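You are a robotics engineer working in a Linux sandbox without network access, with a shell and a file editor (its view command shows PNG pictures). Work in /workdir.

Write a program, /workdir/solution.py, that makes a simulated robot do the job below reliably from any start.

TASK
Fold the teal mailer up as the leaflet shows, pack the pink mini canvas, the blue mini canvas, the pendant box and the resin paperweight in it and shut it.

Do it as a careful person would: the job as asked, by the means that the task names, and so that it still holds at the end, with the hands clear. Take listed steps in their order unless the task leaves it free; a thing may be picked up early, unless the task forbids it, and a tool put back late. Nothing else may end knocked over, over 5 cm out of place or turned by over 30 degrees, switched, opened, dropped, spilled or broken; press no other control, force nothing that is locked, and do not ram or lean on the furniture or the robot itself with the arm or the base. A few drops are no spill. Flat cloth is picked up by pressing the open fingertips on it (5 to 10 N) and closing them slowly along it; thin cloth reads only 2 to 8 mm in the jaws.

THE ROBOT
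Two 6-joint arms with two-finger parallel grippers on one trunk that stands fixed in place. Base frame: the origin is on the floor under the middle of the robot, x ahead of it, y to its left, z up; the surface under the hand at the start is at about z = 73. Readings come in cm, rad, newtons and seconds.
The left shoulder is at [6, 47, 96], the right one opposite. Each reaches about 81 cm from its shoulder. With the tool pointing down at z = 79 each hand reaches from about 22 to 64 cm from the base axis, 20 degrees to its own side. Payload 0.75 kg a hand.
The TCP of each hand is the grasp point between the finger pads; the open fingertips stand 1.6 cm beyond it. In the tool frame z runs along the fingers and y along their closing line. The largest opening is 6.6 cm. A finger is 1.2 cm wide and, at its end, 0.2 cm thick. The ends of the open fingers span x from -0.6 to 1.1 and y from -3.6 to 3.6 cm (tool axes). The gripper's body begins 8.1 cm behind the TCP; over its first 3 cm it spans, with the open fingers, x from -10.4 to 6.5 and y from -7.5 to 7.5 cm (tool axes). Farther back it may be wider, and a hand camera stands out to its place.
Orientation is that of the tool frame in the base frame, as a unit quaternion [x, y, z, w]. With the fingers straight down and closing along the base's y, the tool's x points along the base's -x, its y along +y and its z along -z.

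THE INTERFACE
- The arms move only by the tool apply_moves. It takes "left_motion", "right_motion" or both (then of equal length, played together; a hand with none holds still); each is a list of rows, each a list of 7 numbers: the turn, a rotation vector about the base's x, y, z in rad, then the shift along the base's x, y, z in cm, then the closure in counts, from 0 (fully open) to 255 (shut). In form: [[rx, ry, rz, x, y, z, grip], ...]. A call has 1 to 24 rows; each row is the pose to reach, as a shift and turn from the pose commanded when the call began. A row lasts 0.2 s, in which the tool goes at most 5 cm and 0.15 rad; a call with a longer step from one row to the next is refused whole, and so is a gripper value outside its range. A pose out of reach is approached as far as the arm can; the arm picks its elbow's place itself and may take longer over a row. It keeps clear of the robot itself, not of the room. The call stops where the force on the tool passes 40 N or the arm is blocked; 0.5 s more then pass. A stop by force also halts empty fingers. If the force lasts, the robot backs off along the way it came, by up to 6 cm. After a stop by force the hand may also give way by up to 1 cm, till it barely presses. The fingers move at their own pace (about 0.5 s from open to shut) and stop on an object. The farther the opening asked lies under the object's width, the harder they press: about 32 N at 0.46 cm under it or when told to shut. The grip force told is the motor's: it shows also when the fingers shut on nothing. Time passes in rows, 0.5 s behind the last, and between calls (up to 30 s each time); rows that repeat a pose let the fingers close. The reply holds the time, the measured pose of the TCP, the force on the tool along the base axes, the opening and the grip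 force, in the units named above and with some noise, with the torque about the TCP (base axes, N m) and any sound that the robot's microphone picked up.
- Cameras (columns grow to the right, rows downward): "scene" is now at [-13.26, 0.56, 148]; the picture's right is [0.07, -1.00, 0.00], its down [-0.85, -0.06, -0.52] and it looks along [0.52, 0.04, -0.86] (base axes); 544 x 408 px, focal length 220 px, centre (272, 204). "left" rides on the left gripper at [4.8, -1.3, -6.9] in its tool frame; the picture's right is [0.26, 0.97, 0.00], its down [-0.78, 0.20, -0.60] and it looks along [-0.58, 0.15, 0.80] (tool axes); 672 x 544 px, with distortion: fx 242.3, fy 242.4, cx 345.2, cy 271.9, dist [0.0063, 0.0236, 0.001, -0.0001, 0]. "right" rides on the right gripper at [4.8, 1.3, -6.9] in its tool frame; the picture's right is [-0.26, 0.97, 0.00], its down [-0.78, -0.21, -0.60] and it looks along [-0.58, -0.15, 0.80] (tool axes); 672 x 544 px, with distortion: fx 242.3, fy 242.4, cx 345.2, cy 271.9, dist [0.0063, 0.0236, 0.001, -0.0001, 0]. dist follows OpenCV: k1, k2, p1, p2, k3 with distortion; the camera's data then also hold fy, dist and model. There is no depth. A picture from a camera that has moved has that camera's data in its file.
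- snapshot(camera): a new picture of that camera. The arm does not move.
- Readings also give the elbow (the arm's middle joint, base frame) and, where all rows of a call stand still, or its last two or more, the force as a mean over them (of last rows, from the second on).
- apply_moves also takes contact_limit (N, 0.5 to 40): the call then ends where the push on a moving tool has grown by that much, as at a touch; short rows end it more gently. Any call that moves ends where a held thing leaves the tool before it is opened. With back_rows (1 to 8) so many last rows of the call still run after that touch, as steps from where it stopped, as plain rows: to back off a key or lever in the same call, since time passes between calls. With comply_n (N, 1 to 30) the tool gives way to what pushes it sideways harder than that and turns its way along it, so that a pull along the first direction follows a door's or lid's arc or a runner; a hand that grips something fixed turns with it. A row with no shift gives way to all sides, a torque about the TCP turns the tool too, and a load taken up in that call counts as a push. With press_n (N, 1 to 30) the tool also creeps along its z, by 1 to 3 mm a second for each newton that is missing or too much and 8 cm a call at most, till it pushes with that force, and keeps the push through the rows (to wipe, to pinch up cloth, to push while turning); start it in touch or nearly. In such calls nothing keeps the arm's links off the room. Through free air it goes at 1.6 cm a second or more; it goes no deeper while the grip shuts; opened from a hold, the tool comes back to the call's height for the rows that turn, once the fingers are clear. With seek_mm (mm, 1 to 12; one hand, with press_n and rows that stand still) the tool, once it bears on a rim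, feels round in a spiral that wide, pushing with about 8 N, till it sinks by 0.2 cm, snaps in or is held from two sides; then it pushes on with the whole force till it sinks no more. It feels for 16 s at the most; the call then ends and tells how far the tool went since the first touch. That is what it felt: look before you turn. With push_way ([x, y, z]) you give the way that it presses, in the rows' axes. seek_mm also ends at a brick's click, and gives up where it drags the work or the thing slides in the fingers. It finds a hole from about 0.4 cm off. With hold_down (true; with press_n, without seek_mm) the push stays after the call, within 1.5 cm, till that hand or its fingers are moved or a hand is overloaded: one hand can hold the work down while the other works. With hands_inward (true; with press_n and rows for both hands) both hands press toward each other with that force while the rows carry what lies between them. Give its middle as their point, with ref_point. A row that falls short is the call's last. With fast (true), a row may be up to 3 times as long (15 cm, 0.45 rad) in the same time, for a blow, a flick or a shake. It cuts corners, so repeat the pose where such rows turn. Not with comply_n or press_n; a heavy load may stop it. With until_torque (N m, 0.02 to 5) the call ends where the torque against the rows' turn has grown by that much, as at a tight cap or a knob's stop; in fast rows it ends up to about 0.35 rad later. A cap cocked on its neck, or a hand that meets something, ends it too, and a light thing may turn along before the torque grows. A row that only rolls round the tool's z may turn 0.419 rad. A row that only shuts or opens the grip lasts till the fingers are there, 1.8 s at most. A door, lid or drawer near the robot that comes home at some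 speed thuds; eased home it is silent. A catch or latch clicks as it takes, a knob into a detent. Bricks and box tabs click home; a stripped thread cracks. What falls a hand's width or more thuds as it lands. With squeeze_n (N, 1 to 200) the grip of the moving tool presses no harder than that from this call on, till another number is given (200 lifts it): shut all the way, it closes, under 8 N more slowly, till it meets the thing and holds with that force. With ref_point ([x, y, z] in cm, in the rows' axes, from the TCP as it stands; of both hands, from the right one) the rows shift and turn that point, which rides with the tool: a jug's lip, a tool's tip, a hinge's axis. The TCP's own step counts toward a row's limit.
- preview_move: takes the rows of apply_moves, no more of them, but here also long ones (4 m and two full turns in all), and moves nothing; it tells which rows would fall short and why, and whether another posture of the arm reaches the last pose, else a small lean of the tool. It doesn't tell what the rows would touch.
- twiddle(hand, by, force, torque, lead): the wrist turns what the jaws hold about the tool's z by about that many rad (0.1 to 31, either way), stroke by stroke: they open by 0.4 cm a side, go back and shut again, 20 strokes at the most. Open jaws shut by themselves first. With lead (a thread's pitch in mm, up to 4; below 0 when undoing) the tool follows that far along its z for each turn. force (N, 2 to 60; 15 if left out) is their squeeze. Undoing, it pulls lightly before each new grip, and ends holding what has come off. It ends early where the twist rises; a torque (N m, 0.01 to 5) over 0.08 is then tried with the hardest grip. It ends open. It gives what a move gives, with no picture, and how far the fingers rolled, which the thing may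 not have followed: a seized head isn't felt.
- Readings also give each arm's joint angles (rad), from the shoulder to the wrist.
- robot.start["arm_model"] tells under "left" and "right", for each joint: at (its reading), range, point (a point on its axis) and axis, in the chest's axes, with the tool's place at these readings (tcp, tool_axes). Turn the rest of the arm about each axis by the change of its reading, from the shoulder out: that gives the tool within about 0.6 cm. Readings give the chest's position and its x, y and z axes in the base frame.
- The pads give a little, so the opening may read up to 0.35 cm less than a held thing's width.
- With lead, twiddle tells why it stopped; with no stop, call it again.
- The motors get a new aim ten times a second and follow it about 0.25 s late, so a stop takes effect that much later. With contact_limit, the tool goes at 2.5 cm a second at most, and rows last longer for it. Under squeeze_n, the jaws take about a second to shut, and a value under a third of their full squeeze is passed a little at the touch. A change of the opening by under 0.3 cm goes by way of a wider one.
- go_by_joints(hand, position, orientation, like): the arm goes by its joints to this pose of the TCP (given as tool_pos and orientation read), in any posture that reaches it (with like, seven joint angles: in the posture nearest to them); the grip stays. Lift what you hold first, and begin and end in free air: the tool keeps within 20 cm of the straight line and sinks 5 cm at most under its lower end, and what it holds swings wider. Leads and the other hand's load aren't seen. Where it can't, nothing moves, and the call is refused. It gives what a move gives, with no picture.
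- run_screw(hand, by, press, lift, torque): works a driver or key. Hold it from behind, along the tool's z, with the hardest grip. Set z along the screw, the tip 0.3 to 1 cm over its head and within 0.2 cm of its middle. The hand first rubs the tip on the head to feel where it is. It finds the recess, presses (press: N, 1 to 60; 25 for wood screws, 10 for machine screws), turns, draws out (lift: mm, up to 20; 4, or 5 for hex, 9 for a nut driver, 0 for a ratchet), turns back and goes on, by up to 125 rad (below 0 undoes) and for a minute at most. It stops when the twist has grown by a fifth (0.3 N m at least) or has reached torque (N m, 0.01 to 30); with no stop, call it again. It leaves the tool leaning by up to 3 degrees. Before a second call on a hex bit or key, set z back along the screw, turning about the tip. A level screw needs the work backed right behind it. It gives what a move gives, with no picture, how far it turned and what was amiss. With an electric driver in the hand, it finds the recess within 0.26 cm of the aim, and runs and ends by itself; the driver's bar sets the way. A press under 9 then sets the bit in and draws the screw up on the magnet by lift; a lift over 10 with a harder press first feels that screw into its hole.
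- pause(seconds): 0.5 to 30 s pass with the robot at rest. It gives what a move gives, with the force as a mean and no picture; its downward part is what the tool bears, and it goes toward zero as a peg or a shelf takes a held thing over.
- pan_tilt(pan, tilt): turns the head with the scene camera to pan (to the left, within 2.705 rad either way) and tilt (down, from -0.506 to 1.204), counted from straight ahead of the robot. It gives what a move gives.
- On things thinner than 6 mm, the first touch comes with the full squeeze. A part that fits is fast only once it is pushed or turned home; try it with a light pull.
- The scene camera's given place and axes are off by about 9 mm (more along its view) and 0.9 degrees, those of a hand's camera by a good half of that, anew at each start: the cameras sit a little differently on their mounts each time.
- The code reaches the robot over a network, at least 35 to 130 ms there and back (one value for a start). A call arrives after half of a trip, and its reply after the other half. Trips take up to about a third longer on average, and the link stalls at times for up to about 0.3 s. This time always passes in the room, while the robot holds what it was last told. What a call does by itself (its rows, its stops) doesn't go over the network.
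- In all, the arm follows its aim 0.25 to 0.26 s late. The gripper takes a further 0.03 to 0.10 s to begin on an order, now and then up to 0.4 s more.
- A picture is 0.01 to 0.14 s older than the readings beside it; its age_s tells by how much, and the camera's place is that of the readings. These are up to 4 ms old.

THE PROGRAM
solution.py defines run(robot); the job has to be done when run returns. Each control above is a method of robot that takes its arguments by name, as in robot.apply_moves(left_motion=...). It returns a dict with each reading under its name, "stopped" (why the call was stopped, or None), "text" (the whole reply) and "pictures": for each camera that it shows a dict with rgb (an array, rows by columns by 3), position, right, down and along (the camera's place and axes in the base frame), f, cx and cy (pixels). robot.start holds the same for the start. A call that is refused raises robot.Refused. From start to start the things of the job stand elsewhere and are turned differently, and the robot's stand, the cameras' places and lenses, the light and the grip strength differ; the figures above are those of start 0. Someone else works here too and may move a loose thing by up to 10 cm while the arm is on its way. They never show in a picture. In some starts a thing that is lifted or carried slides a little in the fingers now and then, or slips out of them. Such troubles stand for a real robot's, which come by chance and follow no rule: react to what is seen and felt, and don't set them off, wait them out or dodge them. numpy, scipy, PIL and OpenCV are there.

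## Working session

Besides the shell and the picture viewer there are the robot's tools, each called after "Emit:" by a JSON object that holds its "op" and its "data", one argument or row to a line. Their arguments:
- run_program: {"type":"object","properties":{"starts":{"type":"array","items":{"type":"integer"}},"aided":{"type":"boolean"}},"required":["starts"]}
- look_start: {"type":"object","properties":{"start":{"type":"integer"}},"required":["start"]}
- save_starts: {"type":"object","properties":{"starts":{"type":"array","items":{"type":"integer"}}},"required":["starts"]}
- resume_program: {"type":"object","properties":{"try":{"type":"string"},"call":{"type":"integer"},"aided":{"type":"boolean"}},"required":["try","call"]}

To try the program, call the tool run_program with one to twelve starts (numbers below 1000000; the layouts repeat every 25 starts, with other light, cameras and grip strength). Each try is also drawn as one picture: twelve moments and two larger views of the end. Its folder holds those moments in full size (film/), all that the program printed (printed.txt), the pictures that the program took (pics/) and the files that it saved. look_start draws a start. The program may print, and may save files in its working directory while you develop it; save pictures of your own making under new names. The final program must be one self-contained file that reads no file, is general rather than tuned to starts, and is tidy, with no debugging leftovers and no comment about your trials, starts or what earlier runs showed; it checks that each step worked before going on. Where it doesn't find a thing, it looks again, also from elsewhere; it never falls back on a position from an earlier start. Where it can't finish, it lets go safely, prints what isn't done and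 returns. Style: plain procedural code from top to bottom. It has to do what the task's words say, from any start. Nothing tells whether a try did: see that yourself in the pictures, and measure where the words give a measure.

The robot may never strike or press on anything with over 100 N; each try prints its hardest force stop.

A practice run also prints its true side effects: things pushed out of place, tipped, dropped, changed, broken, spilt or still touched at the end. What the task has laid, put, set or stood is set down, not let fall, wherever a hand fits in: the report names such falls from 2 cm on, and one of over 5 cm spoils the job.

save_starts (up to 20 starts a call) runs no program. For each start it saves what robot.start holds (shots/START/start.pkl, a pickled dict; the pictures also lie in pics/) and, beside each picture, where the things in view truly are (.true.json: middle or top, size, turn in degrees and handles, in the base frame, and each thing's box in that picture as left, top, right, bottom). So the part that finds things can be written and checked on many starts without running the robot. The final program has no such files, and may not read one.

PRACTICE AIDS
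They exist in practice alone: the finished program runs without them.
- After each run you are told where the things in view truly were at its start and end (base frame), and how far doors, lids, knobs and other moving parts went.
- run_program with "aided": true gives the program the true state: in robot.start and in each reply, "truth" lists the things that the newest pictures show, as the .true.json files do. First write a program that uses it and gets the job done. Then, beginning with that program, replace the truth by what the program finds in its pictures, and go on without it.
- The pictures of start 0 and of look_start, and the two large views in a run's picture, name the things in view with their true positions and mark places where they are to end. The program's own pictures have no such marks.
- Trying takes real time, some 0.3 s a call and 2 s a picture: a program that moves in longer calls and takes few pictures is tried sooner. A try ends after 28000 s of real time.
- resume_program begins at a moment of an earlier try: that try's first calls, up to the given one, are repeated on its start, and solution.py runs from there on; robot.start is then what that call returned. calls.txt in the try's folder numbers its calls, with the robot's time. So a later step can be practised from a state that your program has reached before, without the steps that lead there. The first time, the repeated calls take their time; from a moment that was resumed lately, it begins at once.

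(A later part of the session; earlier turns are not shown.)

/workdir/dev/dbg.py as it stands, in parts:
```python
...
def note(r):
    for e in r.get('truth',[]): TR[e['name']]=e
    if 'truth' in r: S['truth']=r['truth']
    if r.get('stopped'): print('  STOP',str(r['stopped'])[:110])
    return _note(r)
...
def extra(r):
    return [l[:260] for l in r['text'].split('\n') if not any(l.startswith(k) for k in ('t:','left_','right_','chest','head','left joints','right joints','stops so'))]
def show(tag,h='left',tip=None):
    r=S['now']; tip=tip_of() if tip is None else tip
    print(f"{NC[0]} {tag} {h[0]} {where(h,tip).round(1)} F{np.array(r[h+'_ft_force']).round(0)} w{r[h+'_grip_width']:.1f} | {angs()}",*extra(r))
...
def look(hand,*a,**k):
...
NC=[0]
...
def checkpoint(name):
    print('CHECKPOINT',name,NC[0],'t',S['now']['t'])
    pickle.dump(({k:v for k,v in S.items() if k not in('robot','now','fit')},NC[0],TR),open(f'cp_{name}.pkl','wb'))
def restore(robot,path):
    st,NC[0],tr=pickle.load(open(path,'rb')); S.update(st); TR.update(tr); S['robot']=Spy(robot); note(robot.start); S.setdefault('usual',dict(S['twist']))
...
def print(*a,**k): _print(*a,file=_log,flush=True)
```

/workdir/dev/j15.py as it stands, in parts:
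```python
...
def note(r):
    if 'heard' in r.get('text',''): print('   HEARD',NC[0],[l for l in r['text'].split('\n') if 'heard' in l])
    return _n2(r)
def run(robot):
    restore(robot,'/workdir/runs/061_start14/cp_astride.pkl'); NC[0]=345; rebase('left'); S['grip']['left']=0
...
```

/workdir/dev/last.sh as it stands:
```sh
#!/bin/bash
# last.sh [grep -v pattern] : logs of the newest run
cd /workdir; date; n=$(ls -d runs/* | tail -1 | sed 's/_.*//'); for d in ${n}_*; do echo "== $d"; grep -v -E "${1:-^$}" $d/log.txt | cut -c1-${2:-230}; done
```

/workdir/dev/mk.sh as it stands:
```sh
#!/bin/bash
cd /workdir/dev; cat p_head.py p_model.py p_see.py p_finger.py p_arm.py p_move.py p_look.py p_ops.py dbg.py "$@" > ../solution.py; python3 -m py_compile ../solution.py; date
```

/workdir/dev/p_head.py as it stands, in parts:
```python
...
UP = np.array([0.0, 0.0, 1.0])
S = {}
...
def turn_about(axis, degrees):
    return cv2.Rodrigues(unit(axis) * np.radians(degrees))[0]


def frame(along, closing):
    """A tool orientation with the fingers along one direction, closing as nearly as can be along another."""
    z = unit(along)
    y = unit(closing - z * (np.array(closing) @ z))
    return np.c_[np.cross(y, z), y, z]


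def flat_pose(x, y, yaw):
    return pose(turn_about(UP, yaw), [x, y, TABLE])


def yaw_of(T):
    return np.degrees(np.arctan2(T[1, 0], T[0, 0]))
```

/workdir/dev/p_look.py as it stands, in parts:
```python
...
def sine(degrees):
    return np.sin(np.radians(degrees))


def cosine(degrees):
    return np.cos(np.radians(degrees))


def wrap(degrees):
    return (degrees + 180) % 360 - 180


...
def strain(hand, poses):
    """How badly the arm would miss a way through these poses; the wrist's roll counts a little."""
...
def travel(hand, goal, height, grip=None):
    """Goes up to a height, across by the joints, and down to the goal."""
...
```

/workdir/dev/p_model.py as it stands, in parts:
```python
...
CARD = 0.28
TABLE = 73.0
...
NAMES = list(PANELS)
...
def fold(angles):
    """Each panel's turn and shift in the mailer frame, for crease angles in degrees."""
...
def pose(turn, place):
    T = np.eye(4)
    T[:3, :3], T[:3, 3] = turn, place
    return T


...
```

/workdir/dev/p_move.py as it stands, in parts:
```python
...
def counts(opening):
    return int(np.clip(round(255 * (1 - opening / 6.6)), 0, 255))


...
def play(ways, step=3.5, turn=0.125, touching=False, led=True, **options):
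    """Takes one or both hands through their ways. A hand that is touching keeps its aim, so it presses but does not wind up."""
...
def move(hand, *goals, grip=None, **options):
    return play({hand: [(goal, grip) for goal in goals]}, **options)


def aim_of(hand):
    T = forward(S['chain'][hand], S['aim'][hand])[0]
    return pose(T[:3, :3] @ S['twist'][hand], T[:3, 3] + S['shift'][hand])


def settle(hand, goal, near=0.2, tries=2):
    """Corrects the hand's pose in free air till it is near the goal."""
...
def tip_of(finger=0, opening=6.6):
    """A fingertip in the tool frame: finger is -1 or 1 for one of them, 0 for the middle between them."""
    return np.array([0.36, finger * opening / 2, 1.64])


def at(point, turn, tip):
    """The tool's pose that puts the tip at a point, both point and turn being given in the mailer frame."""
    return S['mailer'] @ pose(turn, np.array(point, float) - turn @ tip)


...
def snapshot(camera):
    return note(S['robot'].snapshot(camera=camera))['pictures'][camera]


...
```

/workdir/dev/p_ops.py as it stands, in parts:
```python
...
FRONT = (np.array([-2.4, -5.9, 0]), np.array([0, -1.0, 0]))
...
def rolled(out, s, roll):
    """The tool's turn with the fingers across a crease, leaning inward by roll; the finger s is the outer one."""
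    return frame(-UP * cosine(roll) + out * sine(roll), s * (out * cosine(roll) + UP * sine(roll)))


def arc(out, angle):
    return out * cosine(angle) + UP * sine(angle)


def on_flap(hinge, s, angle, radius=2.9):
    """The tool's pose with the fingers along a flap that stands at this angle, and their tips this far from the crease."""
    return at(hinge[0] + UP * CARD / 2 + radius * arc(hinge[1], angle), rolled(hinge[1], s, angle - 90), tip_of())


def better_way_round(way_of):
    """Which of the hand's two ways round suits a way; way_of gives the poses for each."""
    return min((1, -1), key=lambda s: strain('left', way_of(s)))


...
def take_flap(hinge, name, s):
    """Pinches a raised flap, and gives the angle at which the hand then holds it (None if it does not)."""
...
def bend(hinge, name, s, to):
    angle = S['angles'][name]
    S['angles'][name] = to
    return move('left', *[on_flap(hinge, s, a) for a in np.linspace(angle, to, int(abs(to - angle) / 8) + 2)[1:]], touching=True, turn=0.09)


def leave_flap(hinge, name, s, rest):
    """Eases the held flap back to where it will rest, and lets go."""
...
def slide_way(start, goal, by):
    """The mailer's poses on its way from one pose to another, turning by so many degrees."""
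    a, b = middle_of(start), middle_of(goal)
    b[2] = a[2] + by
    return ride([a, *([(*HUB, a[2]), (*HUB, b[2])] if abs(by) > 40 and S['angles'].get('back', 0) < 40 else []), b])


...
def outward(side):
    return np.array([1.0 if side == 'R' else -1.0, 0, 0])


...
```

```bash
cd /workdir/dev; python3 - <<'E'
s=open('p_ops.py').read()
s=s.replace('''def better_way_round(way_of):
    """Which of the hand's two ways round suits a way; way_of gives the poses for each."""
    return min((1, -1), key=lambda s: strain('left', way_of(s)))''','''def better_way_round(way_of, hand='left'):
    """Which of the hand's two ways round suits a way; way_of gives the poses for each."""
    return min((1, -1), key=lambda s: strain(hand, way_of(s)))''')
open('p_ops.py','w').write(s)
s=open('dbg.py').read()
s=s.replace('''    if r.get('stopped'): print''','''    if 'heard' in r.get('text',''): print('   HEARD',NC[0],[l for l in r['text'].split('\\n') if 'heard' in l])
    if r.get('stopped'): print''')
s=s.replace("'stops so'))]","'stops so','stopped in'))]")
s+='''
def rep(t,tip=None,cam='left',h='left'):
    snapshot(cam); show(t,h,tip=tip)
'''
open('dbg.py','w').write(s)
E
cat > k2.py <<'E'
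CHEAT=True
def pitched(out, lean, pitch=30):
    return rolled(out, int(out[0]), lean) @ turn_about([0, 1, 0], pitch)
def corner(finger=0, opening=6.6):
    return np.array([-0.2, finger * opening / 2, 1.64])
def on_wing(side, s, back, x=9.0, slant=15):
    turns, shifts = fold({'back': back})
    k, out = NAMES.index('wing' + side), outward(side)
    away = out * cosine(slant) + np.array([0, sine(slant), 0])
    return at(turns[k] @ [x * out[0], 17.6, 0] + shifts[k], turns[k] @ frame(-away, s * UP), tip_of())
def hold_lid(side):
    a = S['angles']['back']
    s = better_way_round(lambda s: [on_wing(side, s, a, 18), on_wing(side, s, a), on_wing(side, s, 100)], 'right')
    travel('right', on_wing(side, s, a, 18), TABLE + 24, grip=0)
    settle('right', on_wing(side, s, a, 18))
    t0=S['twist']['right'].copy()
    look('right', {'back': 6}, 2, mailer_moves=False)
    print('twist',np.degrees(Rot.from_matrix(S['twist']['right']).as_rotvec()),S['shift']['right'],s)
    a = S['angles']['back']
    move('right', on_wing(side, s, a, 16), on_wing(side, s, a))
    settle('right', on_wing(side, s, a))
    move('right', *[on_wing(side, s, a)] * 3, grip=255, squeeze_n=200, touching=True)
    S['held'] = np.linalg.inv(S['mailer']) @ aim_of('right'), a, S['mailer']
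    lean_lid(82)
    rep('wing',cam='scene',h='right')
def lean_lid(to):
    grasp, start, M = S['held']
    turn = turn_about([1, 0, 0], to - start)
    crease = np.array([0, 5.9, CARD / 2])
    move('right', M @ pose(turn, crease - turn @ crease) @ grasp, touching=True, turn=0.06)
def close_side(side):
    out = outward(side); s = int(out[0])
    def tip_at(x, y, z, lean, pitch=30, w=0.0):
        return at(out * x + [0, y, z], pitched(out, lean, pitch), corner(-s, w)), counts(w)
    travel('left', tip_at(24.5, 2, 9, -35)[0], TABLE + 24, grip=0)
    look('left', {'outer' + side: 12, 'back': 6}, 2)
    play({'left': [tip_at(24.5, 2, 3, -42), tip_at(23.5, 2, 1.4, -42)]})
    rep('under',corner())
    play({'left': [tip_at(18, 2, 1.6, -42), tip_at(14, 2, 3.0, -42)]}, step=2, touching=True); rep('mid',corner())
    play({'left': [tip_at(11, 2.5, 4.6, -42), tip_at(9.9, 3, 4.8, -40)]}, step=1.5, touching=True); rep('up',corner())
    checkpoint('outer')
    def round_b(d, r=2.0):
        p = np.array([9.82, 5.96]) + r * np.array([cosine(d), sine(d)]) + 0.25 * np.array([sine(d), -cosine(d)])
        return tip_at(p[0], 4, p[1], -35)
    play({'left': [round_b(d) for d in (90, 110, 130)]}, step=1, touching=True); rep('b130',corner())
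    play({'left': [round_b(d) for d in (150, 165)]}, step=1, touching=True); rep('b165',corner())
    def astride(t, lean, d=3.6):
        inner = out * 9.14 + UP * 5.96 + [0, 4.2, 0] - d * arc(out, t) + arc(out, 90 + t) * 0.2
        w = (9.9 - inner @ out) / cosine(lean) if lean < 0 else (out * 9.9 + UP * 5.96 - inner) @ arc(out, lean)
        return at(inner, pitched(out, lean), corner(-s, w)), counts(w)
    play({'left': [tip_at(7, 4.2, 7.4, -20, w=3), tip_at(5.8, 4.2, 7.5, -20, w=5.2), tip_at(5.8, 4.2, 7.5, -28, w=5.2)]}, step=0.7, turn=0.08, touching=True); rep('over',corner(-s,5.2))
    checkpoint('held')
    for steps in (((-20,-28),(-20,-28),(-10,-20),(0,-12)),((10,-4),(20,4),(32,10),(44,14)),((56,14),(68,12),(78,8),(86,4),(88,2),(88,2))):
        ok = play({'left': [astride(*a) for a in steps]}, touching=True, squeeze_n=14, step=0.5, turn=0.06)
        rep('%d' % steps[-1][0],corner(s,S['now']['left_grip_width']))
        if not ok: return
    checkpoint('astride')
def run(robot):
    restore(robot,'/workdir/runs/046_start14/cp_creased.pkl')
    S['angles'].update(back=71,outerL=33,outerR=31,bearR=78,lid=0)
    f = better_way_round(lambda s: [on_flap(FRONT, s, 82, 8.5)])
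    take_flap(FRONT,'front',f); g=np.linalg.inv(S['mailer'])@on_flap(FRONT,f,S['angles']['front']); goal=flat_pose(41,28,90)
    move('left', *[M @ g for M in slide_way(S['mailer'], goal, wrap(90 - yaw_of(S['mailer'])))], touching=True); S['mailer']=goal
    bend(FRONT,'front',f,94); leave_flap(FRONT,'front',f,87); S['angles']['front']=84
    rep('carried',cam='scene')
    travel('left', at([24.5,2,9],pitched(outward('R'),-35),corner()), TABLE + 24, grip=0)
    look('left', {'outerR': 12, 'back': 8}, 2)
    checkpoint('station')
    hold_lid('L')
    checkpoint('anchored')
    close_side('R')
E
./mk.sh k2.py
```

```text
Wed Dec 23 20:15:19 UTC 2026
```

Emit:
{"op": "resume_program", "data": {
  "try": "046_start14",
  "call": 227,
  "aided": true
}}

```text
start 14: the program ran to its end; ended at 516 s after 43 calls; force stops 0; side effects: mailer left dust is still touched; mailer right side is still touched; mailer right roll is still touched; mailer right inner is still touched; picture: runs/065_start14/film.png
truly, at the start (base frame, cm): teal mailer middle [38.6, 31.0, 73.1], turned -27.0 degrees; pink mini canvas middle [28.1, -7.0, 74.9], turned -15.0 degrees; teal mailer inside top [38.8, 31.3, 73.3], turned -27.0 degrees; blue mini canvas middle [36.0, -9.1, 74.9], turned -22.0 degrees; pendant box middle [31.6, 3.4, 75.0], turned -25.0 degrees; resin paperweight middle [39.5, 1.3, 75.0], turned -19.0 degrees; order board middle [33.8, -2.6, 73.5], turned -19.0 degrees; teal mailer left outer wall middle [27.3, 36.8, 73.1], turned to -0.0 degrees (shut 90.0, open 0.0); teal mailer back wall middle [42.6, 38.8, 73.1], turned to -0.0 degrees (shut 90.0, open 0.0); teal mailer front wall middle [34.6, 23.2, 73.1], turned to 0.0 degrees (shut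 90.0, open 0.0); teal mailer left wall top middle [24.4, 38.3, 73.1], turned to -0.0 degrees (shut 90.0, open 0.0); teal mailer left back ear middle [31.8, 44.2, 73.1], turned to 0.0 degrees (shut 90.0, open 0.0); teal mailer left front ear middle [23.9, 28.8, 73.1], turned to -0.0 degrees (shut 90.0, open 0.0); teal mailer left inner wall middle [21.6, 39.7, 73.1], turned to 0.0 degrees (shut 90.0, open 0.0); teal mailer right outer wall middle [50.0, 25.2, 73.1], turned to -0.0 degrees (shut 90.0, open 0.0); teal mailer lid middle [46.6, 46.5, 73.1], turned to -0.0 degrees (shut 90.0, open 0.0)
truly, at the end (base frame, cm): teal mailer middle [41.2, 27.6, 73.3], turned 89.0 degrees; pink mini canvas middle [28.1, -7.0, 74.9], turned -15.0 degrees; teal mailer inside top [40.8, 27.7, 73.4], turned 89.0 degrees; blue mini canvas middle [36.0, -9.1, 74.9], turned -22.0 degrees; pendant box middle [30.6, 7.1, 75.0], turned 1.0 degrees; resin paperweight middle [39.5, 1.3, 75.0], turned -19.0 degrees; teal mailer left lid wing middle [33.2, 17.2, 85.0], turned to 1.6 degrees (shut 90.0, open 0.0); teal mailer right back ear middle [37.6, 37.3, 76.3], turned to 88.9 degrees (shut 90.0, open 0.0); teal mailer right wall top middle [41.4, 37.5, 79.1], turned to 62.3 degrees (shut 90.0, open 0.0); teal mailer right inner wall middle [41.4, 35.1, 77.4], turned to 71.7 degrees (shut 90.0, open 0.0); teal mailer right lid wing middle [33.7, 38.8, 84.6], turned to 0.2 degrees (shut 90.0, open 0.0); teal mailer right outer wall middle [41.4, 37.6, 76.1], turned to 87.4 degrees (shut 90.0, open 0.0); teal mailer right front ear middle [45.3, 37.1, 76.4], turned to 88.9 degrees (shut 90.0, open 0.0); teal mailer back wall middle [34.8, 27.8, 76.2], turned to 80.3 degrees (shut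 90.0, open 0.0); teal mailer lid middle [33.4, 28.0, 84.7], turned to 1.0 degrees (shut 90.0, open 0.0); teal mailer left wall top middle [40.8, 12.4, 76.3], turned to 0.5 degrees (shut 90.0, open 0.0)
truly, parts that move: teal mailer left outer wall turns from 90 (shut) to 0 (open) degrees: -0 at the start, -0 to 63.7 on the way, 27 at the end; teal mailer back wall turns from 90 (shut) to 0 (open) degrees: -0 at the start, -0.1 to 133.9 on the way, 80.3 at the end; teal mailer front wall turns from 90 (shut) to 0 (open) degrees: 0 at the start, 0 to 141.5 on the way, 84.7 at the end; teal mailer left wall top turns from 90 (shut) to 0 (open) degrees: -0 at the start, -0 to 0.5 on the way, 0.5 at the end; teal mailer left back ear turns from 90 (shut) to 0 (open) degrees: 0 at the start, -2.5 to 128.7 on the way, 75.6 at the end; teal mailer left front ear turns from 90 (shut) to 0 (open) degrees: -0 at the start, -10.9 to 132.7 on the way, 78.6 at the end; teal mailer left inner wall turns from 90 (shut) to 0 (open) degrees: 0 at the start, 0 to 0.3 on the way, 0.3 at the end; teal mailer right outer wall turns from 90 (shut) to 0 (open) degrees: -0 at the start, -2.3 to 92.3 on the way, 87.4 at the end
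```

```bash
/workdir/dev/last.sh '^$' 260
```

```text
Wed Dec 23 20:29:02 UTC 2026
== runs/065_start14
229 look0 l ok 67/148 err [0.06 0.21] 0.1 front=83(82) 0.2s
231 taken l [-2.4 -6.2  3. ] F[-13.   3.   3.] w0.2 | [40.2, 39.3, 73.2] y92 t0 back=71 bearL=76 bearR=78 fearL=78 fearR=74 front=83 outerL=33 outerR=31
237 carried l [-2.6 -6.6  8.8] F[-1.  1. -7.] w4.0 | [40.8, 28.1, 73.1] y91 t0 back=71 bearL=76 fearL=79 fearR=73 front=85 outerL=27
239 look1 l ok 132/259 err [-0.66  0.13] -0.8 back=70(71) outerR=24(24) 0.2s
CHECKPOINT station 239 t 482.0
244 look2 r ok 134/280 err [-0.66  0.13] -0.8 back=72 0.1s
twist [-4.49 -3.17  1.9 ] [1.66 0.12 0.41] 1
250 wing r [-9.   7.7 11.9] F[ -9. -12.   7.] w0.2 | [40.9, 28.3, 73.6] y90 t2 bearL=76 fearL=79 outerL=27
CHECKPOINT anchored 250 t 495.8
252 look3 l ok 124/249 err [-0.46 -0.32] -1.2 back=78 outerR=23 0.2s
254 under l [23.2  2.1  1.2] F[4. 3. 4.] w0.0 | [40.9, 28.3, 73.6] y91 t2 bearL=76 bearR=78 outerL=27 outerR=24
256 mid l [14.5  1.9  3. ] F[13.  4. -8.] w0.0 | [41.3, 27.3, 73.3] y86 t1 bearL=76 bearR=82 fearR=79 innerR=4 outerR=54 topR=5 wingL=4
258 up l [10.4  2.7  4.7] F[14.  2. -8.] w0.0 | [41.2, 27.4, 73.4] y88 t1 bearL=76 bearR=88 fearR=88 innerR=2 outerR=85 topR=3 wingL=2
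CHECKPOINT outer 258 t 503.0
260 b130 l [9.1 3.7 7.7] F[0. 3. 5.] w0.0 | [41.2, 27.5, 73.3] y88 t1 bearL=76 bearR=90 fearR=90 innerR=6 outerR=90 topR=8 wingL=2
262 b165 l [8.5 3.8 6.9] F[0. 3. 9.] w0.0 | [41.2, 27.5, 73.3] y88 t1 bearL=76 bearR=94 fearR=92 innerR=12 outerR=91 topR=16 wingL=2
264 over l [6.3 3.9 7.6] F[4. 0. 7.] w5.2 | [41.4, 27.4, 73.3] y88 t1 back=81 bearL=76 bearR=104 fearR=99 innerR=13 outerR=92 topR=33 wingL=2
CHECKPOINT held 264 t 508.0
266 0 l [10.3  3.8  5.5] F[-11.   3.   5.] w4.5 | [41.4, 27.4, 73.4] y88 t1 back=82 bearL=76 bearR=92 fearR=95 innerR=12 outerR=91 topR=53 wingL=3
268 44 l [10.4  4.   5. ] F[-10.   2.   6.] w4.0 | [41.3, 27.5, 73.5] y88 t3 back=83 bearL=76 bearR=89 fearR=88 innerR=44 outerR=85 topR=67 wingL=2
270 88 l [10.2  3.8  4.1] F[ 5. -5. 18.] w1.4 | [41.2, 27.6, 73.3] y89 t1 back=80 bearL=76 bearR=89 fearR=89 innerR=72 outerR=87 topR=62 wingL=2
CHECKPOINT astride 270 t 516.1
```

```bash
cd /workdir; ls dev; wc -l dev/p_*.py dev/dbg.py dev/k2.py dev/j1.py dev/j12.py
```

```text
all.png
dbg.py
e1.py
e10.py
e11.py
e2.py
e3.py
e4.py
e5.py
e6.py
e7.py
e8.py
e9.py
f1.py
f2.py
f3.py
f4.py
f5.py
f6.py
f7.py
f8.py
f9.py
g1.py
g2.py
h1.py
hs.py
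i1.py
i2.py
i3.py
j1.py
j10.py
j11.py
j12.py
j13.py
j14.py
j15.py
j2.py
j3.py
j4.py
j5.py
j6.py
j7.py
j8.py
j9.py
k1.py
k2.py
last.sh
lk.py
m.png
m0.png
mk.sh
mont.py
off.py
old_ops1.py
p_arm.py
p_finger.py
p_head.py
p_look.py
p_model.py
p_move.py
p_ops.py
p_see.py
parts.py
post.pkl
r1.py
r2.py
summ.py
t1.py
t10.py
t11.py
t12.py
t13.py
t14.py
t15.py
t16.py
t17.py
t18.py
t2.py
t3.py
t4.py
t5.py
t6.py
t7.py
t8.py
t9.py
top.py
u.py
v.py
x0.py
   44 dev/p_arm.py
   63 dev/p_finger.py
   32 dev/p_head.py
  104 dev/p_look.py
  232 dev/p_model.py
  131 dev/p_move.py
  404 dev/p_ops.py
   65 dev/p_see.py
   55 dev/dbg.py
   71 dev/k2.py
   30 dev/j1.py
   49 dev/j12.py
 1280 total
```

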